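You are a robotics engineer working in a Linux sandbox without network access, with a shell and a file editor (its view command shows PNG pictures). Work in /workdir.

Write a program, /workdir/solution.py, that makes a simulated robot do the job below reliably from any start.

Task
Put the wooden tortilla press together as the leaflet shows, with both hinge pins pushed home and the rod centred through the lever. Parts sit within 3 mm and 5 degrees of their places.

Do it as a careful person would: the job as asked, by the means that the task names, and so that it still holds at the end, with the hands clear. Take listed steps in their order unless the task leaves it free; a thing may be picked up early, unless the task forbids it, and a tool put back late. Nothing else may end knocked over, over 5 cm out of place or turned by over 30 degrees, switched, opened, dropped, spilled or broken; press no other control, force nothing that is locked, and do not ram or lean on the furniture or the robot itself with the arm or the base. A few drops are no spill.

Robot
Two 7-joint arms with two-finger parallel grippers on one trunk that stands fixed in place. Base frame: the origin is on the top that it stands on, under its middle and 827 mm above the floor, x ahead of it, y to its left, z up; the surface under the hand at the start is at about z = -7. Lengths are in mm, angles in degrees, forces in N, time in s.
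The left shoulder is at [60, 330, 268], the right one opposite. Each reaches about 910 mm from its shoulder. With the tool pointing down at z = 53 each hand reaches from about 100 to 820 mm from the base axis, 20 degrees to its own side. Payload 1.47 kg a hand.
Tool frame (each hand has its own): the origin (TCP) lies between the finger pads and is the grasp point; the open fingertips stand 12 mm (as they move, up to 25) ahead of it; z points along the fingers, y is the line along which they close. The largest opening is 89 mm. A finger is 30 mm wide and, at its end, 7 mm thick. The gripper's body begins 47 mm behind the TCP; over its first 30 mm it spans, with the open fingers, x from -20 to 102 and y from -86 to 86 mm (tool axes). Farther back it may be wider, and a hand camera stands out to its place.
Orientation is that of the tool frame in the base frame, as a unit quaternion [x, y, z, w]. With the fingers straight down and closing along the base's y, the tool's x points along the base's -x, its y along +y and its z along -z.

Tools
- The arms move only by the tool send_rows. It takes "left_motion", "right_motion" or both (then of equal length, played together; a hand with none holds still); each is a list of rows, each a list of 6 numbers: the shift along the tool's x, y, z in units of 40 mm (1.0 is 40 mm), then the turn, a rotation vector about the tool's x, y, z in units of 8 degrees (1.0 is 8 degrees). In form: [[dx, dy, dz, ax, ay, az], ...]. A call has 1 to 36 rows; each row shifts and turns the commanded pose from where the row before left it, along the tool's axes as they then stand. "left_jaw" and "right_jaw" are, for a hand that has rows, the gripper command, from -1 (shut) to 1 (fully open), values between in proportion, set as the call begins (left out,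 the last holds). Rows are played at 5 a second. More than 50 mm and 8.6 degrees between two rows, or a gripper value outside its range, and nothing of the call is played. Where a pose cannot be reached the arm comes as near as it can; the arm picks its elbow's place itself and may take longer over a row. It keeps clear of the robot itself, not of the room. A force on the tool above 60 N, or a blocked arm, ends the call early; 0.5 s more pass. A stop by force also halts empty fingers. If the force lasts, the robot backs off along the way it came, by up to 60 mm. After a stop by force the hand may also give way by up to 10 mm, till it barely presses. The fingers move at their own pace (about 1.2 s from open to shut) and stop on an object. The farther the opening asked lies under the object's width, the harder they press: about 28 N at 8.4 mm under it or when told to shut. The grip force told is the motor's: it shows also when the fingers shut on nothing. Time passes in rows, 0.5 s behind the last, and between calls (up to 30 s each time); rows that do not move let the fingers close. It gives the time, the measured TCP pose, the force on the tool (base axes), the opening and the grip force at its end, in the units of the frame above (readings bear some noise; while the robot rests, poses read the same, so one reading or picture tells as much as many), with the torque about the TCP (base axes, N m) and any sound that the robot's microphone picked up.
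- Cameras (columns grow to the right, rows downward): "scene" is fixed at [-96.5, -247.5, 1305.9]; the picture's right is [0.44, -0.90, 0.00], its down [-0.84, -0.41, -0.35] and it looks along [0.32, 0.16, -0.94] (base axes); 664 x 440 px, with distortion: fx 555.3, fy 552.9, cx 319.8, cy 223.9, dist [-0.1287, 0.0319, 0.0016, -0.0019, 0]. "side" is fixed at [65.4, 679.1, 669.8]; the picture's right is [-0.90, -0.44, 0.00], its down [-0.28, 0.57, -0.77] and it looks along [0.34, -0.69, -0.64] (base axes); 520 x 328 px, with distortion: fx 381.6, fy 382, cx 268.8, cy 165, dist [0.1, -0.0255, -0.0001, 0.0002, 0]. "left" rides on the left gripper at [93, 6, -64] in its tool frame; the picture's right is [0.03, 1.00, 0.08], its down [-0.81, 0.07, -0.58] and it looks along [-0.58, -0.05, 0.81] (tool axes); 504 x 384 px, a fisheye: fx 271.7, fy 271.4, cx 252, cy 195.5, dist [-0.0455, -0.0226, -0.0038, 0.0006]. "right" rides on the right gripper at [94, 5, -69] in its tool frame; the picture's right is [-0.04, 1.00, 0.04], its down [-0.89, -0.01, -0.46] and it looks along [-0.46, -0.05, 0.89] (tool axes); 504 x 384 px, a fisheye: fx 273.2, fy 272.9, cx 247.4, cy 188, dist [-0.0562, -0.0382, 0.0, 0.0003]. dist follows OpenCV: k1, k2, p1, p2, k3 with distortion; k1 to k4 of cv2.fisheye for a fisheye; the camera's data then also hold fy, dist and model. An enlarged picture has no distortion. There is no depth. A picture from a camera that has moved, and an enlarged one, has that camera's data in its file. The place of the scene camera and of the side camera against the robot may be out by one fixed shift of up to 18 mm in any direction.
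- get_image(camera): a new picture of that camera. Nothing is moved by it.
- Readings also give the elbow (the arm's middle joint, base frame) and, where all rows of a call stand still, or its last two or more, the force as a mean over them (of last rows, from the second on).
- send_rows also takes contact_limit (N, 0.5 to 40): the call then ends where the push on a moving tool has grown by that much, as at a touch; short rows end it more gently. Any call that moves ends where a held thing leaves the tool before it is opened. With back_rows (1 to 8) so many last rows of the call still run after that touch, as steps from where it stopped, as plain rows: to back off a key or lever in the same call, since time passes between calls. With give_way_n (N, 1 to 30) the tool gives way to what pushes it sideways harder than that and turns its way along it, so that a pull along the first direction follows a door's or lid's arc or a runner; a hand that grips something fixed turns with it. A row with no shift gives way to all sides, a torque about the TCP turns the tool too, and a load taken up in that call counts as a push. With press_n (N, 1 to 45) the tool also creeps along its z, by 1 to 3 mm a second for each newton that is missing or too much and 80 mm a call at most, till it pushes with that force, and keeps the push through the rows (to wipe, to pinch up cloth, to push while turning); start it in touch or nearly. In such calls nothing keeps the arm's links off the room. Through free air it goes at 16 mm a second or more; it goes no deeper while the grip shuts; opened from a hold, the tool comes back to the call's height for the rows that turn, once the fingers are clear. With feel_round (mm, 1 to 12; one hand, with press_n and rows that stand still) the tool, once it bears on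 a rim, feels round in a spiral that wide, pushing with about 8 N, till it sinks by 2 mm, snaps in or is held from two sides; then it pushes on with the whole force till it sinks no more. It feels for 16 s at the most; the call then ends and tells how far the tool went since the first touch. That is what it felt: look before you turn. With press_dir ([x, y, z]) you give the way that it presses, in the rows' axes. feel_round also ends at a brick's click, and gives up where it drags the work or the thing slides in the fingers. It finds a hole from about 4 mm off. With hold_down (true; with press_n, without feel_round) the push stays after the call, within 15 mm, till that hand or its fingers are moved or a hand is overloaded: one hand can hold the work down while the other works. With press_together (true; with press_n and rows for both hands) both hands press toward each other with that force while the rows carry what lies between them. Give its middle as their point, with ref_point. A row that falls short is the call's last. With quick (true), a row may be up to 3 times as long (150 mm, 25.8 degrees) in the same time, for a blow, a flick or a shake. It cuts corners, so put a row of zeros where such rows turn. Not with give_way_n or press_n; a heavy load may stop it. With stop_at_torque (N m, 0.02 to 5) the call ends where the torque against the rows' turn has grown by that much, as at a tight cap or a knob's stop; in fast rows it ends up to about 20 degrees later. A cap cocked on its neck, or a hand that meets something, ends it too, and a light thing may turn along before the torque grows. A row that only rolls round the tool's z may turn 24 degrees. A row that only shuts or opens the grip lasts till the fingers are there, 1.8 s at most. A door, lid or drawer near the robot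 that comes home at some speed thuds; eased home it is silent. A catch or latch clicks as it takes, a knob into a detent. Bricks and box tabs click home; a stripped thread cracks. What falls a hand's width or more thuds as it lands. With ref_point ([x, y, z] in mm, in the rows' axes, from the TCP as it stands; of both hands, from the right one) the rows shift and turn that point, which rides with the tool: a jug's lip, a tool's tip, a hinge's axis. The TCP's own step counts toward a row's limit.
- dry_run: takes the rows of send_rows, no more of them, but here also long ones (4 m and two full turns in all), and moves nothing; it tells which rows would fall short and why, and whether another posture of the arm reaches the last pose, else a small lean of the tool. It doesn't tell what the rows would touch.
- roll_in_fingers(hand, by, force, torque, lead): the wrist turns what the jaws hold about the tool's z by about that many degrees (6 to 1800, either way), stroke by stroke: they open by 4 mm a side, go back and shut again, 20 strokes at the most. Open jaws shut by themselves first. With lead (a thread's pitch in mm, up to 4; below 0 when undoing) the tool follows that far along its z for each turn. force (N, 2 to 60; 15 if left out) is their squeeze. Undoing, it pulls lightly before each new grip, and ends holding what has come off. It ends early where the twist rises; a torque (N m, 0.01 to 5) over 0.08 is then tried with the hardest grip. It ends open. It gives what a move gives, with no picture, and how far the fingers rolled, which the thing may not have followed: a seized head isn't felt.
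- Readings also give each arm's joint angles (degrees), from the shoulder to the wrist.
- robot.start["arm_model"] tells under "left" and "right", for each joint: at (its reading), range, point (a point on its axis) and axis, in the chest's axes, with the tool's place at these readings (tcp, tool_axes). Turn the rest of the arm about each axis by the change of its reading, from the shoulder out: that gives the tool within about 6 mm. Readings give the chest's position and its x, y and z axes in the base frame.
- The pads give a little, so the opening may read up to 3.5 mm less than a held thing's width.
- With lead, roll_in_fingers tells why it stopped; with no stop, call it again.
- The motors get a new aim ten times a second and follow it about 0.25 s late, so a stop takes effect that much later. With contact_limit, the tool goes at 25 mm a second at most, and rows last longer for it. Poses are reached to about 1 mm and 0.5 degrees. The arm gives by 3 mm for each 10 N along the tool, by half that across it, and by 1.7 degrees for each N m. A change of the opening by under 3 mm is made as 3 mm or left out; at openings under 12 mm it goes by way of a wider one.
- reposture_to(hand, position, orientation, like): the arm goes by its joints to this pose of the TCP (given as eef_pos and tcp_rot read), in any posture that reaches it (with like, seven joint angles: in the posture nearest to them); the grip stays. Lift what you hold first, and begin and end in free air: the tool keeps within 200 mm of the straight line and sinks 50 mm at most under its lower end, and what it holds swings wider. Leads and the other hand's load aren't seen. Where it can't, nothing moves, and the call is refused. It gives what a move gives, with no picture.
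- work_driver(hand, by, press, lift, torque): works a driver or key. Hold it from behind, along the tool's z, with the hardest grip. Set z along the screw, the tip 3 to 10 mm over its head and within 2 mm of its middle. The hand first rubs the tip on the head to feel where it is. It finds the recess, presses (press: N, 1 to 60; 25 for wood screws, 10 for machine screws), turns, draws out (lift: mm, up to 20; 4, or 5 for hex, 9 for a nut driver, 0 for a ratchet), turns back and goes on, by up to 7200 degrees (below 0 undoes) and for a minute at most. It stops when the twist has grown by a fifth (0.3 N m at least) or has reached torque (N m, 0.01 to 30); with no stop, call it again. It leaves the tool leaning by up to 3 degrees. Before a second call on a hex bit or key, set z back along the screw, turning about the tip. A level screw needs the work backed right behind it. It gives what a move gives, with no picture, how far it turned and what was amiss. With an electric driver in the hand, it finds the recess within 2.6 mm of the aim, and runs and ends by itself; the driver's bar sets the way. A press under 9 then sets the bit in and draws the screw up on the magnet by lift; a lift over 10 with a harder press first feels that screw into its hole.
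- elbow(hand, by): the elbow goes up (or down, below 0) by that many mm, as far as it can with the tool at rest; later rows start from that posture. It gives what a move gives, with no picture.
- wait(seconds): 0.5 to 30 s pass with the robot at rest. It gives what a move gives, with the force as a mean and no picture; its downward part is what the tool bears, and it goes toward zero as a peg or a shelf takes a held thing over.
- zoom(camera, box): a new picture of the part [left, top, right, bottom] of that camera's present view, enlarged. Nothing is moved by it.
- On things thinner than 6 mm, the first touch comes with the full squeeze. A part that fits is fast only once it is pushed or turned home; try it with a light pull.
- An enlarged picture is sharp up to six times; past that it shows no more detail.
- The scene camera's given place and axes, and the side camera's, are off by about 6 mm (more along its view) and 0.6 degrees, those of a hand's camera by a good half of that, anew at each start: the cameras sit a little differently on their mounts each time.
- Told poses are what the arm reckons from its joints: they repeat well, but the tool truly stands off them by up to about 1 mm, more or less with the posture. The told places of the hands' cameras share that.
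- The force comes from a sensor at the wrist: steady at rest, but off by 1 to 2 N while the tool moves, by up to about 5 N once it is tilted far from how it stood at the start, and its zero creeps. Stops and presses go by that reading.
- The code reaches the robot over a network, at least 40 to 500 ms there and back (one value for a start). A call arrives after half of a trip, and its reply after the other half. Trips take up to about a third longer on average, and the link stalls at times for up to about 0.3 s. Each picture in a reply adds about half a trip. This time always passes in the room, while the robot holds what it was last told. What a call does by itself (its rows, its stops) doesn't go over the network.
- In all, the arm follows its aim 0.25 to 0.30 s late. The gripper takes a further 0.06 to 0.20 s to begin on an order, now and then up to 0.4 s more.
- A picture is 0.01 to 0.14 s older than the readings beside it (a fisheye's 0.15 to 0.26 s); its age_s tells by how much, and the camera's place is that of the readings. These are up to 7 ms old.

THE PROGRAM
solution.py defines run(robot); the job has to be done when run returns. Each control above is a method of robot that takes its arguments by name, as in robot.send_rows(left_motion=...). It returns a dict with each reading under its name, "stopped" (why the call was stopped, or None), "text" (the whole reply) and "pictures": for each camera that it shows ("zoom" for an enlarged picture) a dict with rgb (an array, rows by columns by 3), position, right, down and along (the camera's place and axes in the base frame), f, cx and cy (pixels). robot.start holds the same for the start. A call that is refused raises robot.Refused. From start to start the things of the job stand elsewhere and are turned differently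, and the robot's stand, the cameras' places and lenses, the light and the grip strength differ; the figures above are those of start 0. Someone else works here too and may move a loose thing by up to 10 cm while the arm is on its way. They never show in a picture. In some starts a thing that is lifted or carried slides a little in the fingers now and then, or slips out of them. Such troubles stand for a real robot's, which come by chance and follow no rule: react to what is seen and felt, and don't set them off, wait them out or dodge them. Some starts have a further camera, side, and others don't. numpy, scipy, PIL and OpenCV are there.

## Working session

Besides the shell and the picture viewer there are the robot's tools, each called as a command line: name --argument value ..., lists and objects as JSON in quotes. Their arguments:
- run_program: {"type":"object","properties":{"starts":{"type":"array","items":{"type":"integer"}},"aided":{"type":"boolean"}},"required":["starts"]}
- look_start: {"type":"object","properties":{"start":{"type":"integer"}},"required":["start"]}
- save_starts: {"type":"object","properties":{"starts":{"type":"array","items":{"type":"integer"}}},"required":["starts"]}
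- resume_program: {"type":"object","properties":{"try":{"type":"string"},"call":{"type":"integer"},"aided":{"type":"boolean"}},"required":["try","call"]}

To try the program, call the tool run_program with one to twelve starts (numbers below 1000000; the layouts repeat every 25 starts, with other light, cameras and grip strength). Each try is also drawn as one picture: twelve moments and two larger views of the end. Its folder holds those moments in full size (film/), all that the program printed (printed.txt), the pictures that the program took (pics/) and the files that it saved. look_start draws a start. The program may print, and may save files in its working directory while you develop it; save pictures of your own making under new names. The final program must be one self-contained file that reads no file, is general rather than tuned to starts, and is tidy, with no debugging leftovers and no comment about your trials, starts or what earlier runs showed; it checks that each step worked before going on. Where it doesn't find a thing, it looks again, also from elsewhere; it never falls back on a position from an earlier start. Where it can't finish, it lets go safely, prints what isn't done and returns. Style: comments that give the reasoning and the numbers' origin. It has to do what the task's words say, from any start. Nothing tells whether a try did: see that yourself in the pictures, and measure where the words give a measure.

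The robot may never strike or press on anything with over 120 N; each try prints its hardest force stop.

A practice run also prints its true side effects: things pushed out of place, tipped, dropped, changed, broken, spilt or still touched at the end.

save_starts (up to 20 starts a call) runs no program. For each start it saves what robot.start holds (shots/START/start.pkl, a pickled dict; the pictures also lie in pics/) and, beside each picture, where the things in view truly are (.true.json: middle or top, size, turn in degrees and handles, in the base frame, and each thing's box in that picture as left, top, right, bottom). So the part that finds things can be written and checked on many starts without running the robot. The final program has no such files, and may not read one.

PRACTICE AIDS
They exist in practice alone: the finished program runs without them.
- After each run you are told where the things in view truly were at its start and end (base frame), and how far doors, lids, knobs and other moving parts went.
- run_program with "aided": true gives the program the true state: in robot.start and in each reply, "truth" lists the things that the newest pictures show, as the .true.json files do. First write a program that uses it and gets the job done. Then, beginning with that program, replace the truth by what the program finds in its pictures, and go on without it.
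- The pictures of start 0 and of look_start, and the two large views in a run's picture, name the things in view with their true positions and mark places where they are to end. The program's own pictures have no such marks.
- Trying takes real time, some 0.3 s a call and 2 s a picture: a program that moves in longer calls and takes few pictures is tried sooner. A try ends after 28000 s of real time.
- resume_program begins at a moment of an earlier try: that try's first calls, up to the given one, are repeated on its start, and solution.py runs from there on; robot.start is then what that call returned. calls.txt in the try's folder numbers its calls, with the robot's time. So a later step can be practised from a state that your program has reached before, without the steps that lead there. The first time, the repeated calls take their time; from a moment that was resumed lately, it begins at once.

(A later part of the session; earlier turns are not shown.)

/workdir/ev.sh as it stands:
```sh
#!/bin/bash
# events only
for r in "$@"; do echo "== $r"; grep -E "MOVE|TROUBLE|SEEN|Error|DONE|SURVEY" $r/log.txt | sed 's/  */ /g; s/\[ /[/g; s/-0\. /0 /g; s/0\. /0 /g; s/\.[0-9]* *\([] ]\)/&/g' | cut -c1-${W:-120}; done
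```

```bash
cd /workdir && W=170 ./ev.sh runs/027_start{1,28,29,5,6,11}
```

```text
== runs/027_start1
 236 SURVEY 2 missing []
 269 MOVE short post right 0.21 [504.12 -246.67 53.22] -> [367.97 -64.37 39.57] True lean 0 0 [0 0 25.74] [0 1. -0.] 39.4648
 358 SEEN short post [0.32 0 0.04]
 363 MOVE short post left 1.88 [205.92 -147.02 53.46] -> [235.51 -75.95 39.83] True lean 0 0 [0 0 25.74] [0 1. -0.] 39.4648
 475 SEEN short post [0.18 2. 0.89]
 481 MOVE plate right 2.69 [297.23 304.46 55.97] -> [293.83 16.85 53.82] True lean 0 0 [0 -20.04 29.15] [1. 0 -0.] 43.3756
 626 SEEN plate [1.37 0 0.17]
 642 MOVE pin left 3.49 [509.92 262.22 33.62] -> [238.59 -76.6 46.22] True lean 6 0 [-32.05 0 18.52] [-1. 0 -0.] 33.598600000000005
 877 SEEN pin [2. 0.8 0.31]
 880 MOVE pin left 0.63 [191.36 -80.36 64.26] -> [240.55 -76.72 47.69] True lean 0 0 [-47.37 0 17.33] [-1. 0 -0.] 0
1016 SEEN pin [1. 0 0.27]
1024 MOVE pin left 4.76 [280.05 -201.93 33. ] -> [385.96 -64.51 46.02] True lean 9 21 [-20.95 0 19.8 ] [-0.97 0 -0.26] 33.598600000000005
1235 SEEN pin [21.33 2.32 2.02]
1239 MOVE pin right 1.03 [434.99 -59.66 61.24] -> [366.11 -66.69 47.9 ] True lean 2 0 [-47.37 0 17.33] [-1. 0 -0.] 0
1264 TROUBLE Trouble('the other hand cannot hold the press')
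1270 MOVE pin right 0.67 [434.99 -59.66 61.24] -> [366.11 -66.69 47.9 ] True lean 2 0 [-47.37 0 17.33] [-1. 0 -0.] 0
1271 TROUBLE Trouble('the other hand cannot hold the press')
1277 MOVE pin right 0.84 [434.99 -59.66 61.24] -> [366.11 -66.69 47.9 ] True lean 2 0 [-47.37 0 17.33] [-1. 0 -0.] 0
1278 TROUBLE Trouble('the other hand cannot hold the press')
1284 MOVE pin right 1.3 [434.99 -59.66 61.24] -> [366.11 -66.69 47.9 ] True lean 2 0 [-47.37 0 17.33] [-1. 0 -0.] 0
1285 TROUBLE Trouble('the other hand cannot hold the press')
1291 MOVE pin right 1.18 [435.34 -64.13 60.65] -> [366.11 -66.69 47.9 ] True lean 15 15 [-47.37 4.49 16.74] [-1. 0 -0.] 0
1397 TROUBLE Trouble('no free way for the arm')
1404 MOVE tall post right 0.42 [487.05 -337.57 96.45] -> [306.42 146.44 62.27] True lean 0 0 [0 0 47.27] [0 -1. -0.] 35.554
1404 TROUBLE Trouble('no free way for the arm')
1407 MOVE tall post right 0.42 [487.05 -337.57 96.45] -> [306.42 146.44 62.27] True lean 0 0 [0 0 47.27] [0 -1. -0.] 35.554
1407 TROUBLE Trouble('no free way for the arm')
1411 MOVE tall post right 0.62 [487.05 -337.57 96.45] -> [306.42 146.44 62.27] True lean 0 0 [0 0 47.27] [0 -1. -0.] 35.554
1411 TROUBLE Trouble('no free way for the arm')
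1414 MOVE tall post right 0.6 [487.05 -337.57 96.45] -> [262.1 142.55 62.27] True lean 0 0 [0 0 47.27] [0 -1. -0.] 35.554
1414 TROUBLE Trouble('no free way for the arm')
1417 MOVE tall post right 0.95 [487.05 -337.57 74.03] -> [262.1 142.55 62.27] True lean 0 0 [0 0 24.85] [-1. 0 -0.] 49.2418
1417 TROUBLE Trouble('no free way for the arm')
1419 MOVE tall post right 0.67 [487.05 -337.57 74.45] -> [306.42 146.44 62.27] True lean 0 0 [0 0 25.27] [0 -1. -0.] 35.554
1420 TROUBLE Trouble('no free way for the arm')
1423 MOVE tall post right 0.74 [487.05 -337.57 74.45] -> [262.1 142.55 62.27] True lean 0 0 [0 0 25.27] [0 -1. -0.] 35.554
1423 TROUBLE Trouble('no free way for the arm')
1426 MOVE tall post right 0.43 [487.05 -337.57 96.45] -> [306.42 146.44 62.27] True lean 0 0 [0 0 47.27] [0 -1. -0.] 35.554
1426 TROUBLE Trouble('no free way for the arm')
1430 MOVE tall post right 0.52 [487.05 -337.57 96.45] -> [262.1 142.55 62.27] True lean 0 0 [0 0 47.27] [0 -1. -0.] 35.554
1430 TROUBLE Trouble('no free way for the arm')
1433 MOVE tall post right 0.91 [487.05 -337.57 74.03] -> [306.42 146.44 62.27] True lean 0 0 [0 0 24.85] [-1. 0 -0.] 49.2418
1433 TROUBLE Trouble('no free way for the arm')
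1437 MOVE tall post right 0.56 [487.05 -337.57 96.45] -> [306.42 146.44 62.27] True lean 0 0 [0 0 47.27] [0 -1. -0.] 35.554
1437 TROUBLE Trouble('no free way for the arm')
1440 JUDGE DONE 9 short 0.7 tall 475.5 pin 1.4 short 1.1 tall 518.3 pin 0.8 plate 1.4 lever 186.9 rod 405.8
1440 DONE ['tall posts in the close-set mortises', 'lever between the tall posts', 'rod centred through the lever']
== runs/027_start28
 557 SURVEY ERR tall post [613.12 -281.06 11.94] 17.6 [[350.0, -277.0, 50.0], [598.0, -272.0, 12.0]]
 557 SURVEY 2 missing []
 594 MOVE short post right 0.68 [522.58 -304.21 54.36] -> [466.74 145.13 40.59] True lean 0 0 [0 0 25.7] [0 1. -0.] 39.424
 766 SEEN short post [0.35 0 0.18]
 769 MOVE short post left 3.02 [288.83 -324.78 53.9 ] -> [484.86 14.42 39.91] True lean 0 0 [0 0 25.3] [1. 0 -0.] 49.184
 895 SEEN short post [0.6 2.1 0.11]
 901 MOVE plate right 2.6 [254.73 286.15 56.34] -> [389.39 68.4 54.84] True lean 0 0 [0 -20.01 29.15] [1. 0 -0.] 43.327999999999996
 988 TROUBLE Trouble('the plate has turned in the fingers')
1000 MOVE plate right 1.19 [253.98 283.31 57.57] -> [234.26 284.61 26.76] False lean 11 11 [-3.14 -19.54 30.8 ] [0.98 0.02 0.19] 0
1001 TROUBLE Trouble('no free way for the arm')
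1007 MOVE plate right 1.58 [253.98 283.31 57.57] -> [234.26 284.61 26.76] False lean 11 11 [-3.14 -19.54 30.8 ] [0.98 0.02 0.19] 0
1007 TROUBLE Trouble('no free way for the arm')
1013 MOVE plate right 2.03 [253.98 283.31 57.57] -> [234.26 284.61 26.76] False lean 11 11 [-3.14 -19.54 30.8 ] [0.98 0.02 0.19] 0
1013 TROUBLE Trouble('no free way for the arm')
1018 MOVE plate right 1.2 [253.98 283.31 57.57] -> [234.26 284.61 26.76] False lean 11 11 [-3.14 -19.54 30.8 ] [0.98 0.02 0.19] 0
1018 TROUBLE Trouble('no free way for the arm')
1023 MOVE plate right 2.48 [253.98 283.31 57.57] -> [234.26 284.61 26.76] False lean 11 11 [-3.14 -19.54 30.8 ] [0.98 0.02 0.19] 0
1023 TROUBLE Trouble('no free way for the arm')
1028 MOVE plate right 1.7 [253.98 283.31 57.57] -> [234.26 284.61 26.76] False lean 11 11 [-3.14 -19.54 30.8 ] [0.98 0.02 0.19] 0
1028 TROUBLE Trouble('no free way for the arm')
1034 MOVE plate right 3.2 [253.98 283.31 57.57] -> [234.26 284.61 26.76] False lean 11 11 [-3.14 -19.54 30.8 ] [0.98 0.02 0.19] 0
1034 TROUBLE Trouble('no free way for the arm')
1040 MOVE plate right 4.33 [253.98 283.31 57.57] -> [234.26 284.61 26.76] False lean 11 11 [-3.14 -19.54 30.8 ] [0.98 0.02 0.19] 0
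1040 TROUBLE Trouble('no free way for the arm')
1046 MOVE plate right 1.99 [253.98 283.31 57.57] -> [234.26 284.61 26.76] False lean 11 11 [-3.14 -19.54 30.8 ] [0.98 0.02 0.19] 0
1046 TROUBLE Trouble('no free way for the arm')
1051 MOVE plate right 3.41 [253.98 283.31 57.57] -> [234.26 284.61 26.76] False lean 11 11 [-3.14 -19.54 30.8 ] [0.98 0.02 0.19] 0
1051 TROUBLE Trouble('no free way for the arm')
1074 JUDGE DONE 9 short 0.6 tall 317.2 pin 214.3 short 0.6 tall 452.0 pin 249.7 plate 18.8 lever 178.4 rod 309.1
1074 DONE ['plate between the short posts', 'hinge pins pushed home', 'tall posts in the close-set mortises', 'lever between the tall posts', 'rod centred through the lev
== runs/027_start29
 196 SURVEY 2 missing []
 229 MOVE short post right 0.62 [449.33 -196.64 55.25] -> [472.85 59.28 41.59] True lean 0 0 [0 0 24.81] [0 -1. -0.] 38.524
 342 SEEN short post [0.43 0 0.12]
 346 MOVE short post left 1.93 [292.59 -212.03 55.37] -> [462.44 -67.3 40.99] True lean 0 0 [0 0 24.81] [0 -1. -0.] 38.524
 478 SEEN short post [0.29 0 0.47]
 486 MOVE plate left 2.3 [367.2 263.03 60.99] -> [383.26 2.66 57.03] True lean 15 15 [3.68 -19.24 32.24] [0.97 0 -0.26] 42.278000000000006
 549 TROUBLE Lost('a part slipped out of the fingers')
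 713 SURVEY 2 missing []
 713 MOVE plate right 2.32 [366.85 259.31 57.71] -> [383.56 2.94 56.75] True lean 0 0 [0 -19.24 29.14] [1. 0 -0.] 42.278000000000006
 866 SEEN plate [1.71 0 0.29]
 870 MOVE plate right 1.22 [366.3 6.74 85.8 ] -> [384.11 3.91 56.66] True lean 0 0 [0 -19.24 29.14] [1. 0 -0.] 42.278000000000006
 916 TROUBLE Lost('a part slipped out of the fingers')
1067 SURVEY 2 missing []
1067 MOVE plate left 0.6 [361.86 5.28 84.74] -> [383.94 3.11 56.17] True lean 0 0 [0 -19.24 29.14] [1. 0 -0.] 42.278000000000006
1205 SEEN plate [0.76 0 0.23]
1222 MOVE pin right 3.5 [442.46 -401.56 28.83] -> [461.64 -64.3 47.92] True lean 22 21 [-37.46 0 18.99] [-0.97 0 -0.26] 32.893
1271 TROUBLE Trouble('the pin lies otherwise than thought')
1282 MOVE pin left 3.87 [606.03 228.28 26.93] -> [474.97 72.77 48.96] True lean 6 0 [-16.64 0 20.28] [-1. 0 -0.] 32.893
1509 SEEN pin [14.04 1.25 0.29]
1515 MOVE pin left 0.55 [478.59 115.22 65.07] -> [472.73 55.33 49.16] True lean 0 0 [-46.08 0 17.33] [-1. 0 -0.] 0
1682 SEEN pin [0.46 0 0.43]
1688 MOVE pin right 4.28 [436.02 -399.28 28.71] -> [462.46 -66.83 48.68] True lean 18 15 [-31.44 5.29 23.23] [-1. 0 -0.] 24.893
1753 TROUBLE Lost('a part slipped out of the fingers')
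1948 SURVEY ERR pin [513.82 -173.84 21.69] 233.9 [[473.0, 55.0, 48.0], [47.0, -345.0, -815.0]]
1948 SURVEY 2 missing []
1960 MOVE pin right 4.65 [511.28 -186.71 61.59] -> [461.92 -66.7 47.81] True lean 30 21 [-37.46 0 18.99] [0.97 0 0.26] 32.893
2028 TROUBLE Lost('the pin is not where it was')
2184 SURVEY ERR pin [475.98 79.32 88.76] 47.6 [[473.0, 55.0, 48.0], [47.0, -345.0, -815.0]]
2184 SURVEY 2 missing []
2202 MOVE pin right 13.97 [485.69 57.25 110.79] -> [420 0 64.54] False lean 54 36 [19.43 0 26.26] [-0.87 0 0.5 ] 23.508
2258 TROUBLE Lost('the pin is not where it was')
2417 SURVEY ERR pin [455.2 72.3 83.93] 43.7 [[473.0, 55.0, 48.0], [47.0, -345.0, -815.0]]
2417 SURVEY 2 missing []
2912 MOVE pin left 3.4 [463.51 74.32 108.79] -> [320 -120 13.93] False lean 49 6 [13.04 0 22.83] [-1. 0 -0.] 23.508
2951 TROUBLE Lost('the pin is not where it was')
3080 SURVEY ERR pin [472.14 84.67 90.39] 51.7 [[473.0, 55.0, 48.0], [47.0, -345.0, -815.0]]
3080 SURVEY 2 missing []
3090 MOVE pin right 10.33 [480.01 66.05 107.66] -> [420 0 64.79] False lean 56 21 [9.59 0 24.81] [0.97 0 -0.26] 23.508
3127 TROUBLE Lost('the pin is not where it was')
3256 SURVEY ERR pin [514.6 -169.63 26.02] 229.5 [[473.0, 55.0, 48.0], [47.0, -345.0, -815.0]]
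3256 SURVEY 2 missing []
3261 MOVE pin right 5.0 [513.63 -174.79 58.04] -> [460.05 -85.77 48. ] True lean 9 33 [-24.14 0 21.68] [0.87 0 0.5 ] 32.893
3322 TROUBLE Lost('the pin is not where it was')
3460 SURVEY ERR pin [471.13 74.32 90.02] 46.3 [[473.0, 55.0, 48.0], [47.0, -345.0, -815.0]]
3460 SURVEY 2 missing []
3889 MOVE pin left 7.07 [488.05 90.6 105.65] -> [380 140 13.73] False lean 59 29 [12.03 0 25.51] [0.92 0 -0.38] 23.508
3924 TROUBLE Lost('the pin is not where it was')
4049 SURVEY ERR pin [456.37 72.29 84.44] 43.6 [[473.0, 55.0, 48.0], [47.0, -345.0, -815.0]]
4049 SURVEY 2 missing []
4061 MOVE pin left 10.39 [467.23 76.39 108.03] -> [420 0 64.61] False lean 56 6 [13.04 0 22.83] [-1. 0 -0.] 23.508
4103 TROUBLE Lost('the pin is not where it was')
4234 SURVEY ERR pin [461.64 68.94 85.37] 41.5 [[473.0, 55.0, 48.0], [47.0, -345.0, -815.0]]
4234 SURVEY 2 missing []
4662 MOVE pin left 4.51 [474.51 76.48 101.7 ] -> [320 -120 13.75] False lean 52 6 [3.66 0 21.81] [-1. 0 -0.] 23.508
4710 TROUBLE Lost('the pin is not where it was')
4848 SURVEY ERR pin [511.16 -169.85 30.62] 228.7 [[473.0, 55.0, 48.0], [47.0, -345.0, -815.0]]
4848 SURVEY 2 missing []
4850 MOVE pin right 4.2 [506.07 -184.08 69.8 ] -> [462.32 -66.03 46.6 ] True lean 27 21 [-37.46 0 18.99] [0.97 0 0.26] 32.893
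4899 TROUBLE Lost('the pin is not where it was')
4902 JUDGE DONE 9 short 1.3 tall 283.5 pin 1.1 short 1.1 tall 172.6 pin 998.1 plate 1.9 lever 335.7 rod 271.5
4902 DONE ['hinge pins pushed home', 'tall posts in the close-set mortises', 'lever between the tall posts', 'rod centred through the lever']
== runs/027_start5
 421 SURVEY 2 missing []
 454 MOVE short post right 0.72 [491.15 -346.87 55.02] -> [479.51 96.97 41.55] True lean 0 0 [0 0 25.83] [0 1. -0.] 39.5632
 567 SEEN short post [0.26 0 0.2 ]
 572 MOVE short post left 1.79 [230.49 -157.65 55.21] -> [479.54 -36.19 40.05] True lean 0 0 [0 0 25.83] [0 1. -0.] 39.5632
 689 SEEN short post [0.82 0 0.01]
 695 MOVE plate right 2.37 [287.05 262.38 57.19] -> [391.48 30.32 56.38] True lean 0 0 [0 -20.13 29.15] [-1. 0 -0.] 43.4904
 809 SEEN plate [1.05 0 0.06]
 824 MOVE pin left 3.33 [436.05 364.55 34.97] -> [480.27 93.25 47.52] True lean 6 0 [-32.12 0 18.49] [1. 0 -0.] 33.672399999999996
1065 SEEN pin [0.97 0 0.1 ]
1072 MOVE pin right 4.14 [358.77 -225.31 37.44] -> [479.46 -34.69 48.18] True lean 16 15 [-32.12 5.21 22.96] [-1. 0 -0.] 25.6724
1342 SEEN pin [1.24 1.66 3.48]
1350 MOVE tall post right 0.91 [523.99 -279.03 98.21] -> [261.57 55.19 61.55] True lean 0 0 [0 0 47.46] [0 1. -0.] 35.635999999999996
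1460 SEEN tall post [0.3 0 0.28]
1465 MOVE tall post left 2.83 [215.29 -298.43 65.69] -> [261.28 8.74 62.53] True lean 15 15 [3.59 0 24.56] [0.97 0 -0.26] 49.3812
1505 TROUBLE Trouble('no free way for the arm')
1509 MOVE tall post left 1.63 [215.29 -298.43 65.69] -> [261.69 8.9 62.42] True lean 15 15 [3.59 0 24.56] [0.97 0 -0.26] 49.3812
1540 TROUBLE Trouble('it found no way there; nothing moved')
1545 MOVE tall post left 2.15 [215.29 -298.43 65.69] -> [261.82 8.61 62.79] True lean 15 15 [3.59 0 24.56] [0.97 0 -0.26] 49.3812
1570 TROUBLE Trouble('no free way for the arm')
1574 MOVE tall post left 2.49 [215.29 -298.43 65.69] -> [261.75 8.68 62.35] True lean 15 15 [3.59 0 24.56] [0.97 0 -0.26] 49.3812
1599 TROUBLE Trouble('no free way for the arm')
1602 MOVE tall post left 2.05 [215.29 -298.43 65.69] -> [261.87 8.87 62.1 ] True lean 15 15 [3.59 0 24.56] [0.97 0 -0.26] 49.3812
1632 TROUBLE Trouble('it found no way there; nothing moved')
1636 MOVE tall post left 2.7 [210.74 -296. 88.11] -> [261.94 8.81 62.38] True lean 15 15 [0 3.7 46.98] [0 -0.97 0.26] 35.635999999999996
1667 TROUBLE Trouble('no free way for the arm')
1670 MOVE tall post left 2.11 [215.9 -298.96 66.1 ] -> [261.67 9.09 61.61] True lean 15 15 [3.59 0 24.56] [0.97 0 -0.26] 49.3812
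1691 TROUBLE Trouble('it found no way there; nothing moved')
1694 MOVE tall post left 2.36 [215.96 -298.93 88.1 ] -> [261.8 8.98 62.15] True lean 15 15 [3.59 0 46.56] [0.97 0 -0.26] 49.3812
1720 TROUBLE Trouble('it found no way there; nothing moved')
1723 MOVE tall post left 2.95 [211.39 -296.54 88.53] -> [261.75 9.09 62.57] True lean 15 15 [0 3.7 46.98] [0 -0.97 0.26] 35.635999999999996
1752 TROUBLE Trouble('no free way for the arm')
1755 MOVE tall post left 3.17 [212.92 -300.09 88.88] -> [261.31 9.07 61.47] True lean 0 0 [0 0 47.03] [1. 0 -0.] 49.3812
1785 TROUBLE Trouble('it found no way there; nothing moved')
1789 MOVE tall post left 2.73 [212.35 -299.42 87.95] -> [261.78 9.05 61.54] True lean 0 0 [0 0 47.03] [1. 0 -0.] 49.3812
1816 TROUBLE Trouble('out of reach')
1819 JUDGE DONE 9 short 0.9 tall 0.5 pin 1.1 short 0.5 tall 313.6 pin 0.7 plate 1.5 lever 181.8 rod 306.8
1819 DONE ['tall posts in the close-set mortises', 'lever between the tall posts', 'rod centred through the lever']
== runs/027_start6
 369 SURVEY 2 missing []
 401 MOVE short post right 0.64 [521.49 -145.21 47.12] -> [455.71 -17.79 33.54] True lean 0 0 [0 0 24.55] [0 1. -0.] 38.2672
 527 SEEN short post [0.1 0 0.3]
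 533 MOVE short post right 0.52 [520.64 -417.97 37.74] -> [437.84 -141.75 32.81] True lean 0 0 [0 0 24.55] [0 1. -0.] 38.2672
 663 SEEN short post [0.13 0 0.18]
 669 MOVE plate right 1.47 [347.06 190.81 50.48] -> [364.85 -67.48 48.17] True lean 0 0 [0 -19.02 29.14] [1. 0 -0.] 41.97839999999999
 778 SEEN plate [0.48 0 0.08]
 791 MOVE pin left 3.63 [530.74 257.54 29.47] -> [455.73 -20.11 39.33] True lean 9 21 [-37.29 0 19.08] [0.97 0 0.26] 32.7004
 841 TROUBLE Trouble('the pin lies otherwise than thought')
 849 MOVE pin left 3.3 [532.47 259.29 29.46] -> [455.47 -20.33 39.52] True lean 5 21 [-37.29 0 19.08] [0.97 0 0.26] 32.7004
1087 SEEN pin [0.95 0 0.02]
1103 MOVE pin right 8.32 [429.56 -340.13 28.64] -> [400 -60 56.86] False lean 6 6 [13.2 0 22.92] [1. 0 -0.] 23.4224
1209 SEEN pin None
1217 MOVE pin right 3.15 [402.19 -94.38 79.69] -> [440.23 -140.43 40.37] True lean 7 21 [-37.29 0 19.08] [0.97 0 0.26] 32.7004
1435 SEEN pin [0.64 0 0.33]
1443 MOVE tall post right 1.17 [438.36 -267.13 65.77] -> [246.42 -29.29 53.82] True lean 0 0 [0 0 22.66] [1. 0 -0.] 47.545199999999994
1566 SEEN tall post [0.66 0 0.05]
1572 MOVE tall post left 2.48 [192.64 -264.39 56.57] -> [240.53 -71.18 53.4 ] True lean 0 0 [0 0 22.66] [-1. 0 -0.] 47.545199999999994
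1615 TROUBLE Trouble('it found no way there; nothing moved')
1619 MOVE tall post left 1.04 [193.46 -264.49 56.09] -> [240.95 -72.1 54.02] True lean 0 0 [0 0 22.66] [-1. 0 -0.] 47.545199999999994
1643 TROUBLE Trouble('it found no way there; nothing moved')
1648 MOVE tall post left 1.28 [193.46 -264.6 55.87] -> [241.41 -71.86 53.51] True lean 0 0 [0 0 22.66] [-1. 0 -0.] 47.545199999999994
1675 TROUBLE Trouble('it found no way there; nothing moved')
1678 MOVE tall post left 1.61 [193.83 -260.95 55.26] -> [241.14 -71.57 52.94] True lean 15 15 [3.62 0 22.18] [-0.97 0 0.26] 47.545199999999994
1776 SEEN tall post [0.82 1.72 0.2 ]
1783 MOVE lever left 1.57 [378.17 -205.77 28.54] -> [344.99 -65.39 79.94] True lean 0 0 [0 0 18.09] [0 1. -0.] 37.3394
1899 SEEN lever [0.7 0 0.17]
1916 MOVE rod left 3.6 [239.59 -304.34 30.9 ] -> [250.19 -6.97 80.03] True lean 0 15 [-5. 0 17.92] [-1. 0 -0.] 23.4224
2089 SEEN rod [49.57 2.86 1.55]
2094 MOVE rod left 0.69 [254.63 53.51 99.14] -> [243.04 -54.76 80.43] True lean 1 0 [-58.91 0 17.33] [-1. 0 -0.] 0
2128 SEEN rod [53.91 5. 2.88]
2132 MOVE rod left 0.88 [259.64 56.54 89.84] -> [242.93 -55.71 80 ] True lean 2 0 [-58.91 0 17.33] [-1. 0 -0.] 0
2177 SEEN rod [1.4 0 0.36]
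2204 SEEN finally short post [0.55 0 0.02]
2204 SEEN finally short post [0.76 0 0.37]
2205 SEEN finally plate [0.57 0 0.05]
2206 SEEN finally pin [0.89 0 0.1 ]
2206 SEEN finally pin [0.76 0 0.16]
2207 SEEN finally tall post [0.73 0 0.08]
2207 SEEN finally tall post [0.63 0 0.21]
2208 SEEN finally lever [4.59 0 1.5 ]
2209 SEEN finally rod [1.28 0 0.38]
2216 JUDGE DONE 9 short 1.4 tall 1.2 pin 1.6 short 1.8 tall 1.2 pin 1.9 plate 1.4 lever 5.3 rod 1.8
2216 DONE ['lever between the tall posts']
== runs/027_start11
 397 SURVEY 2 missing []
 430 MOVE short post right 0.87 [503.37 -27.76 38.26] -> [430.4 95.65 33.96] True lean 11 0 [0 0 24.51] [0 -1. -0.] 38.2264
 465 TROUBLE Trouble('the short post lies otherwise than thought')
 468 MOVE short post right 0.53 [504.65 -27.41 37.03] -> [431.29 94.61 32.78] True lean 0 0 [0 0 24.51] [0 -1. -0.] 38.2264
 580 SEEN short post [0.36 0 0.54]
 584 MOVE short post left 2.11 [263.88 -250.85 47. ] -> [435.83 -29.73 32.42] True lean 0 0 [0 0 24.51] [0 -1. -0.] 38.2264
 720 SEEN short post [0.19 0 0.03]
 727 MOVE plate right 2.51 [232.26 244.75 49.96] -> [351.18 29.64 47.9 ] True lean 0 0 [0 -18.99 29.14] [-1. 0 -0.] 41.9308
 845 SEEN plate [1.03 0 0.1 ]
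 862 MOVE pin right 3.11 [442.39 151.18 30.01] -> [435.17 -27.24 39.42] True lean 9 15 [-37.27 0 19.09] [0.97 0 0.26] 32.6698
 894 TROUBLE Trouble('the pin lies otherwise than thought')
 906 MOVE pin left 3.05 [448.45 158.21 29.87] -> [431.24 93.1 39.69] True lean 13 0 [-31.25 0 18.96] [-1. 0 -0.] 32.6698
1159 SEEN pin [0.43 0 0.59]
1189 MOVE pin left 13.26 [181.66 -318.85 20.85] -> [400 0 55.91] False lean 53 54 [-15.32 0 20.47] [0.5 0 0.87] 23.4088
1245 TROUBLE Trouble('no free way for the arm')
1276 MOVE pin left 12.6 [182.63 -319.51 17.79] -> [400 0 55.91] False lean 51 54 [-15.32 0 20.47] [0.5 0 0.87] 23.4088
1326 TROUBLE Trouble('no free way for the arm')
1357 MOVE pin left 13.94 [182.51 -319.31 17.46] -> [400 0 55.91] False lean 51 54 [-15.32 0 20.47] [0.5 0 0.87] 15.4088
1403 TROUBLE Trouble('no free way for the arm')
1439 MOVE pin left 13.38 [182.46 -319.32 17.84] -> [400 0 55.91] False lean 51 54 [-15.32 0 20.47] [0.5 0 0.87] 23.4088
1489 TROUBLE Trouble('no free way for the arm')
1523 MOVE pin left 13.23 [182.51 -319.58 18.06] -> [400 0 55.91] False lean 51 54 [-15.32 0 20.47] [0.5 0 0.87] 23.4088
1575 TROUBLE Trouble('no free way for the arm')
1661 MOVE pin left 11.15 [182.39 -307.95 23.99] -> [400 0 55.91] False lean 31 34 [-26.2 -5.37 26.05] [-0.79 0.16 -0.59] 32.6698
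1737 TROUBLE Lost('the hand met something')
2050 SURVEY 2 missing []
2074 MOVE pin left 11.69 [183.84 -326.56 24.98] -> [400 160 6.16] False lean 28 28 [-10.38 5.36 26. ] [-0.87 -0.13 -0.48] 23.4088
2136 TROUBLE Lost('stopped (left hand): the arm was blocked (arm near the other arm); the commanded pose is now the measured one')
2371 SURVEY 2 missing []
2399 MOVE pin left 12.53 [180.72 -321.44 22.52] -> [400 0 56.11] False lean 38 39 [-13.03 0 22.67] [0.71 0 0.71] 23.4088
2450 TROUBLE Trouble('no free way for the arm')
2476 MOVE pin left 11.73 [181.84 -321.17 20.56] -> [400 0 56.11] False lean 38 39 [-13.03 0 22.67] [0.71 0 0.71] 23.4088
2513 TROUBLE Trouble('no free way for the arm')
2545 MOVE pin left 13.52 [182.48 -319.3 17.94] -> [400 0 56.11] False lean 51 54 [-15.32 0 20.47] [0.5 0 0.87] 23.4088
2586 TROUBLE Trouble('no free way for the arm')
2589 JUDGE DONE 9 short 0.8 tall 370.0 pin 1.2 short 0.7 tall 283.2 pin 400.1 plate 1.7 lever 149.7 rod 279.0
2589 DONE ['hinge pins pushed home', 'tall posts in the close-set mortises', 'lever between the tall posts', 'rod centred through the lever']
```

```bash
cd /workdir && cat src/f_hand.py src/c_arm.py
```

```text
# ---------------------------------------------------------------------------
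# One hand: its moves and its camera
# ---------------------------------------------------------------------------

class Trouble(Exception):
    """A step did not go as planned."""


class Lost(Trouble):
    """Something is not where it was thought to be."""


class Hand:
    OPEN = 89.0

    def __init__(self, robot, name):
        start = robot.start
        self.robot, self.name = robot, name
        self.arm = Arm(start["arm_model"][name], pose(np.array(start["chest axes"]).T, start["chest position"]))
        self.shoulder = self.arm.points[0]
        self.read(start)
        self.aim = self.T
        self.lens = start["pictures"][name]
        self.mount = inv(self.T) @ camera_pose(self.lens)
        self.told_mounts = [self.mount]
        self.calibrated, self.cast = False, 0.0
        self.load, self.load_width = None, 0.0  # the part in the fingers, posed in the tool frame
        self.refused = []  # postures that the robot would not take
        # With the arm turned out and back, its shoulder's motor is out of the other hand's way.
        self.side = np.sign(self.shoulder[1])
        self.siding = shift(*self.shoulder[:2]) @ turn(Z, 130 * self.side) @ shift(450, 0, 290) @ turn(Z, 180) @ DOWN
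        self.parked = self.arm.solve([self.siding])[0][0][0]
        x, y, z = self.mount[:3, 3]
        # Gripper body, cable box, wrist, camera and its bracket, each with about 4 mm to spare.
        self.body = np.array([box((-24, 35), 55, (-80, -45)), box((-37, 42), 55, (-160, -75)),
                              box((-59, -30), 22, (-122, -76)), box(48, 48, (-310, -150)),
                              box((x - 26, x + 25), (y - 26, y + 26), (z - 42, z + 9)),
                              box((30, x), (y - 22, y + 22), (-150, z - 20))])

    def read(self, reply):
        self.T = pose(Rotation.from_quat(reply[self.name + "_tcp_rot"]).as_matrix(), reply[self.name + "_eef_pos"])
        self.q = np.array(reply[self.name + "_joint angles"])
        self.width = reply[self.name + "_width"]
        self.force = np.array(reply[self.name + "_ft_force"])
        self.stopped = reply.get("stopped")
        self.reply = reply  # dev

    def solids(self, T, width, load=None):
        solids = placed(T, np.r_[finger_boxes(width), self.body])
        return np.r_[solids, placed(T @ load.T, load.shape.boxes)] if load else solids

    def forearm(self, q):
        """Cubes that cover the wrist's knuckle and the forearm."""
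        _, joints, _ = self.arm.forward(q)
        middles = np.linspace(joints[0, 5], joints[0, 3], 5)
        return placed(pose(), box(45, 45, 45) + middles[:, None])

    def bulk(self, postures):
        """The room that the arm takes in some postures: balls (middle and radius) round its links
        with their motor housings, sized by where the robot stops itself, and the gripper's solids."""
        tools, joints, axes = self.arm.forward(postures)
        balls = []
        for T, at, axis in zip(tools, joints, axes):
            links = [(at[j] - half * axis[j], at[j] + half * axis[j], 63) for j, half in ((1, 55), (3, 55), (5, 35))]
            links += [((at[1] + at[3]) / 2, at[3], 95), (at[3], at[5], 78),
                      (*carry(T, [(0, 0, -320), (0, 0, -180)]), 62), (*carry(T, [(0, 0, -140), (0, 0, -90)]), 72)]
            balls += [np.c_[np.linspace(start, end, 5), [radius] * 5] for start, end, radius in links]
        return np.vstack(balls), np.concatenate([self.solids(T, 30) for T in tools])

    def obey(self, reply, may_stop=False):
        """Take in a call's reply, and raise what was not meant to happen."""
        self.read(reply)
        if self.stopped:
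            self.aim = self.T
        if self.load and self.width < self.load_width - 4:
            self.load = None
            raise Lost("a part slipped out of the fingers")
        if self.stopped and not may_stop:
            raise Lost(self.stopped)

    def swing(self, q, T):
        """Go by the joints to posture q, which has the tool at T."""
        note("  swing", self.name, T[:3, 3].round(), q.round(), "from", self.q.round(), self.reply["time_s"])  # dev
        try:
            reply = self.robot.reposture_to(hand=self.name, position=T[:3, 3].tolist(), like=q.tolist(),
                                            orientation=Rotation.from_matrix(T[:3, :3]).as_quat().tolist())
        except self.robot.Refused as refusal:
            self.refused.append(q)
            raise Trouble(str(refusal)) from None
        self.aim = T
        self.obey(reply)

    def send(self, rows, width=None, **options):
        jaw = {} if width is None else {self.name + "_jaw": float(np.clip(2 * width / self.OPEN - 1, -1, 1))}
        self.obey(self.robot.send_rows(**{self.name + "_motion": np.asarray(rows).tolist()}, **jaw, **options),
                  may_stop=bool(options))

    def glide(self, goal, speed=120.0, **options):
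        """Move in a straight line at `speed` mm/s. A row lasts 0.2 s, its units are 40 mm and
        8 degrees, and it adds to the pose last commanded, not to the one reached."""
        start, whole = self.aim, offset(self.aim, goal)
        count = int(np.clip(np.ceil(max(np.linalg.norm(whole[:3]) / (0.2 * speed),
                                        np.linalg.norm(whole[3:]) / 5)), 1, 36))
        poses = [nudge(whole * k / count) for k in range(count + 1)]
        self.aim = goal
        self.send([offset(a, b) / [40, 40, 40, 8, 8, 8] for a, b in zip(poses, poses[1:])], **options)
        if self.stopped:
            gone = offset(start, self.T)[:3] @ whole[:3] / max(whole[:3] @ whole[:3], 1e-6)
            self.aim = start @ nudge(whole * np.r_[[gone] * 3, [np.clip(gone, 0, 1)] * 3])
        note("  glide", self.name[0], whole.round(1), "err", offset(goal, self.T).round(2), "F", self.force, "w", self.width, self.stopped and self.stopped[26:70], self.reply["time_s"])  # dev

    def lower(self, goal, width=None):
        """Go down gently, since something may have been moved into the way."""
        self.glide(goal, 25, width=width, contact_limit=6)
        if gap(self.T, goal)[0] > 3:
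            raise Lost("the hand met something")

    def drive(self, goal, most):
        """Push on to a pose with at most about `most` N; gives by how much it fell short. The arm
        yields by a millimetre to every 1.5 N, sideways too, which would cant a pin in its bore.
        So the aim is led by what the readings lack, and taken back at the end. It also gives
        way to a push from the side, which would wedge the pin."""
        way, idle = unit(goal[:3, 3] - self.aim[:3, 3]), self.force
        for _ in range(30):
            lack, felt = goal[:3, 3] - self.T[:3, 3], self.force - idle
            short, spare = lack @ way, most + felt @ way
            if short < 0.5 or spare < 0:
                break
            aside = lack - short * way
            aside = unit(aside) * np.clip(np.linalg.norm(aside) - 0.6, 0, 0.7)  # poses scatter by 0.6 mm anyway
            aside += (felt - (felt @ way) * way) / 4
            self.glide(pose(at=min(short, 8, 1.5 + spare / 2.5) * way + aside) @ self.aim, 14)
        self.glide(pose(at=-short * way) @ goal, 25)
        return short

    def press(self, way, force, rows, **options):
        """Let the robot press along a direction of the base frame."""
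        self.send(np.zeros((rows, 6)), press_n=force, press_dir=(way @ self.T[:3, :3]).tolist(), **options)
        note("  press", self.name[0], force, options, offset(self.aim, self.T).round(1), "F", self.force, self.stopped and self.stopped[26:90], self.reply["time_s"])  # dev
        self.aim = self.T

    def jaws(self, width):
        if abs(width - self.width) > 1:
            self.send(np.zeros((1, 6)), width)
        note("  jaws", round(width, 1), self.width, self.reply[self.name + "_grip_force"], self.force, self.reply["time_s"])  # dev

    def rest(self):
        self.obey(self.robot.wait(seconds=0.5))

    def window(self, T, point, radius):
        """The box of the fisheye picture that shows a ball round a point, with the tool at T,
        and the share of it that is within the frame."""
        p = carry(inv(T @ self.mount), point)
        if p[2] < 30:
            return None, 0.0
        half = min(radius / p[2], 0.6)
        lens = self.lens
        K = np.array([[lens["f"], 0, lens["cx"]], [0, lens["fy"], lens["cy"]], [0, 0, 1]])
        corners = p[:2] / p[2] + half * np.array([[[-1.0, -1], [1, -1], [-1, 1], [1, 1]]])
        u, v = np.sort(cv2.fisheye.distortPoints(corners, K, np.array(lens["dist"], float))[0], axis=0).T
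        wanted = np.array([[u[1], v[1]], [u[2], v[2]]])
        within = np.clip(wanted, 0, lens["rgb"].shape[1::-1])
        return within.ravel().tolist(), np.diff(within, axis=0).prod() / max(np.diff(wanted, axis=0).prod(), 1)

    def zoom(self, point, radius):
        frame, share = self.window(self.T, point, radius)
        if share < 0.3:
            return None
        picture = self.robot.zoom(camera=self.name, box=frame)["pictures"]["zoom"]
        self.told_mounts.append(inv(self.T) @ camera_pose(picture))
        return picture

    def in_sight(self, T):
        """What hides things from the camera with the tool at T."""
        return [gripper_in_sight(T, self.width)] + ([self.load.at(T @ self.load.T)] if self.load else [])

    def views(self, point, radius):
        """A list with an enlarged view of a ball round a point; empty if that is out of sight."""
        picture = self.zoom(point, radius)
        if picture is None:
            return []
        # The camera's pose is told with more digits than the tool's, so it gives the tool's.
        told = np.mean(self.told_mounts, 0)
        tool = camera_pose(picture) @ inv(pose(Rotation.from_matrix(told[:3, :3]).as_matrix(), told[:3, 3]))
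        return [View(picture, tool @ self.mount, self.in_sight(tool), self.cast)]

    def calibrate(self):
        """The camera's told place is up to 9 mm out; the open fingers show where it really
        is, and their grey pads show its colour cast."""
        pictures = [self.zoom(carry(self.T, (0, side * 47, 0)), 33) for side in (-1, 1)]
        views = [View(p, self.mount) for p in pictures if p]
        outline = open_finger_outline(88.7)
        T = fit(outline, pose(), views, freedom(pose(), self.mount, (2.5, 2.5, 5), 0.3), tolerance=0.25).T
        T, score, *_ = fit(outline, T, views, freedom(pose(), self.mount, (0.5, 0.5, 1), 1), tolerance=0.2,
                           search=False)
        note("calibrate", self.name, round(score, 2), offset(self.mount, inv(T) @ self.mount))  # dev
        if score > 0.6:
            self.mount, self.calibrated = inv(T) @ self.mount, True
            pads = carry(T, list(itertools.product((-8, 0, 8), (-44.3, 44.3), (-15, -5, 5))))
            self.cast = np.median(np.vstack([v.sample(v.pixels(pads))[v.shows(pads)] for v in views]), 0) * (0, 1, 1)


# ---------------------------------------------------------------------------
# Arm kinematics
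# ---------------------------------------------------------------------------

class Arm:
    """Kinematics from robot.start["arm_model"]. Left to itself the elbow wanders low and
    into joint limits, so each posture is chosen here and handed to reposture_to."""

    SWIVELS = np.arange(-75.0, 76.0, 15.0)  # tried values of joint 3, the spare freedom

    def __init__(self, model, chest):
        self.at = np.array(model["at"])
        self.low, self.high = np.array(model["range"]).T
        self.points = carry(chest, model["point"])
        self.axes = unit(np.array(model["axis"])) @ chest[:3, :3].T
        self.tool = chest @ pose(np.array(model["tool_axes"]).T, model["tcp"])
        self.cross = np.array([np.cross(np.eye(3), a) for a in self.axes])

    def forward(self, q):
        """Tool poses, joint places and joint axes for a batch of postures."""
        phi = np.radians(np.atleast_2d(q) - self.at)[:, :, None, None]
        spins = np.eye(3) + np.sin(phi) * self.cross + (1 - np.cos(phi)) * (self.cross @ self.cross)
        R, t = np.tile(np.eye(3), (len(phi), 1, 1)), np.zeros((len(phi), 3))
        points, axes = [], []
        for j in range(7):
            points.append(R @ self.points[j] + t)
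            axes.append(R @ self.axes[j])
            R = R @ spins[:, j]
            t = points[j] - R @ self.points[j]
        T = np.tile(np.eye(4), (len(phi), 1, 1))
        T[:, :3, :3], T[:, :3, 3] = R, t
        return T @ self.tool, np.stack(points, 1), np.stack(axes, 1)

    def toward(self, q, goal, rounds):
        """Newton steps from a batch of postures to a tool pose, with joint 3 held."""
        free = [0, 1, 3, 4, 5, 6]
        q = q.copy()
        for _ in range(rounds):
            T, points, axes = self.forward(q)
            twist = Rotation.from_matrix(goal[:3, :3] @ T[:, :3, :3].transpose(0, 2, 1)).as_rotvec()
            error = np.c_[(goal[:3, 3] - T[:, :3, 3]) / 300, twist]  # 300 mm weigh as a radian
            if np.abs(error).max() < 1e-4:
                break
            J = np.concatenate([np.cross(axes, T[:, None, :3, 3] - points) / 300, axes], 2)[:, free]
            step = np.linalg.solve(J @ J.transpose(0, 2, 1) + 1e-3 * np.eye(6), J @ error[..., None])[..., 0]
            q[:, free] += np.degrees(step / np.maximum(1, np.abs(step).max(1, keepdims=True) / 0.5))
        return q, np.abs(error).max(1) < 3e-3

    def allows(self, q):
        """Whether postures keep off the joints' ends. Joint 4 under 30 degrees is an almost
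        stretched arm, where rows go astray; from 166 on the arm is folded onto itself."""
        return (np.minimum(q - self.low, self.high - q).min(-1) > 7) & (q[..., 3] > 30) & (q[..., 3] < 160)

    def solve(self, path, near=None):
        """The series of postures that pass the poses of `path` in turn, each with its cost,
        the best first. `near` favours little joint travel."""
        reach = path[0][:2, 3] - self.points[0, :2]
        bearing = np.degrees(np.arctan2(reach[1], reach[0])) * self.axes[0, 2]
        q = np.array([[bearing - 0.8 * s, -15, s, 110, 0, 70, roll]
                      for s in self.SWIVELS for roll in (-90, 90)])
        cost = np.zeros(len(q))
        postures = []
        for goal in path:
            q, reached = self.toward(q, goal, 8 if postures else 25)
            q = q if postures else (q + 180) % 360 - 180
            postures.append(q)
            margin = np.minimum(q - self.low, self.high - q)
            joints = self.forward(q)[1]
            elbow = joints[:, 3] - self.points[0]
            inward = np.maximum(0, -elbow[:, 1] * np.sign(self.points[0, 1]) - 120)
            here = (np.maximum(0, 1 - margin / 45) ** 2).sum(1) * 3 + (q[:, 2] / 70) ** 2 \
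                + (inward / 150) ** 2 + np.maximum(0, (55 - q[:, 3]) / 20) ** 2
            good = reached & self.allows(q) & (joints[:, 3, 2] > 270)
            cost = np.maximum(cost, np.where(good, here, np.inf))
            alive = np.isfinite(cost)
            if not alive.any():
                return []
            q, cost, postures = q[alive], cost[alive], [p[alive] for p in postures]
        if near is not None:
            cost = cost + np.abs(postures[0] - near).max(1) / 200
        return [(np.array(postures)[:, i], cost[i]) for i in cost.argsort()]
```

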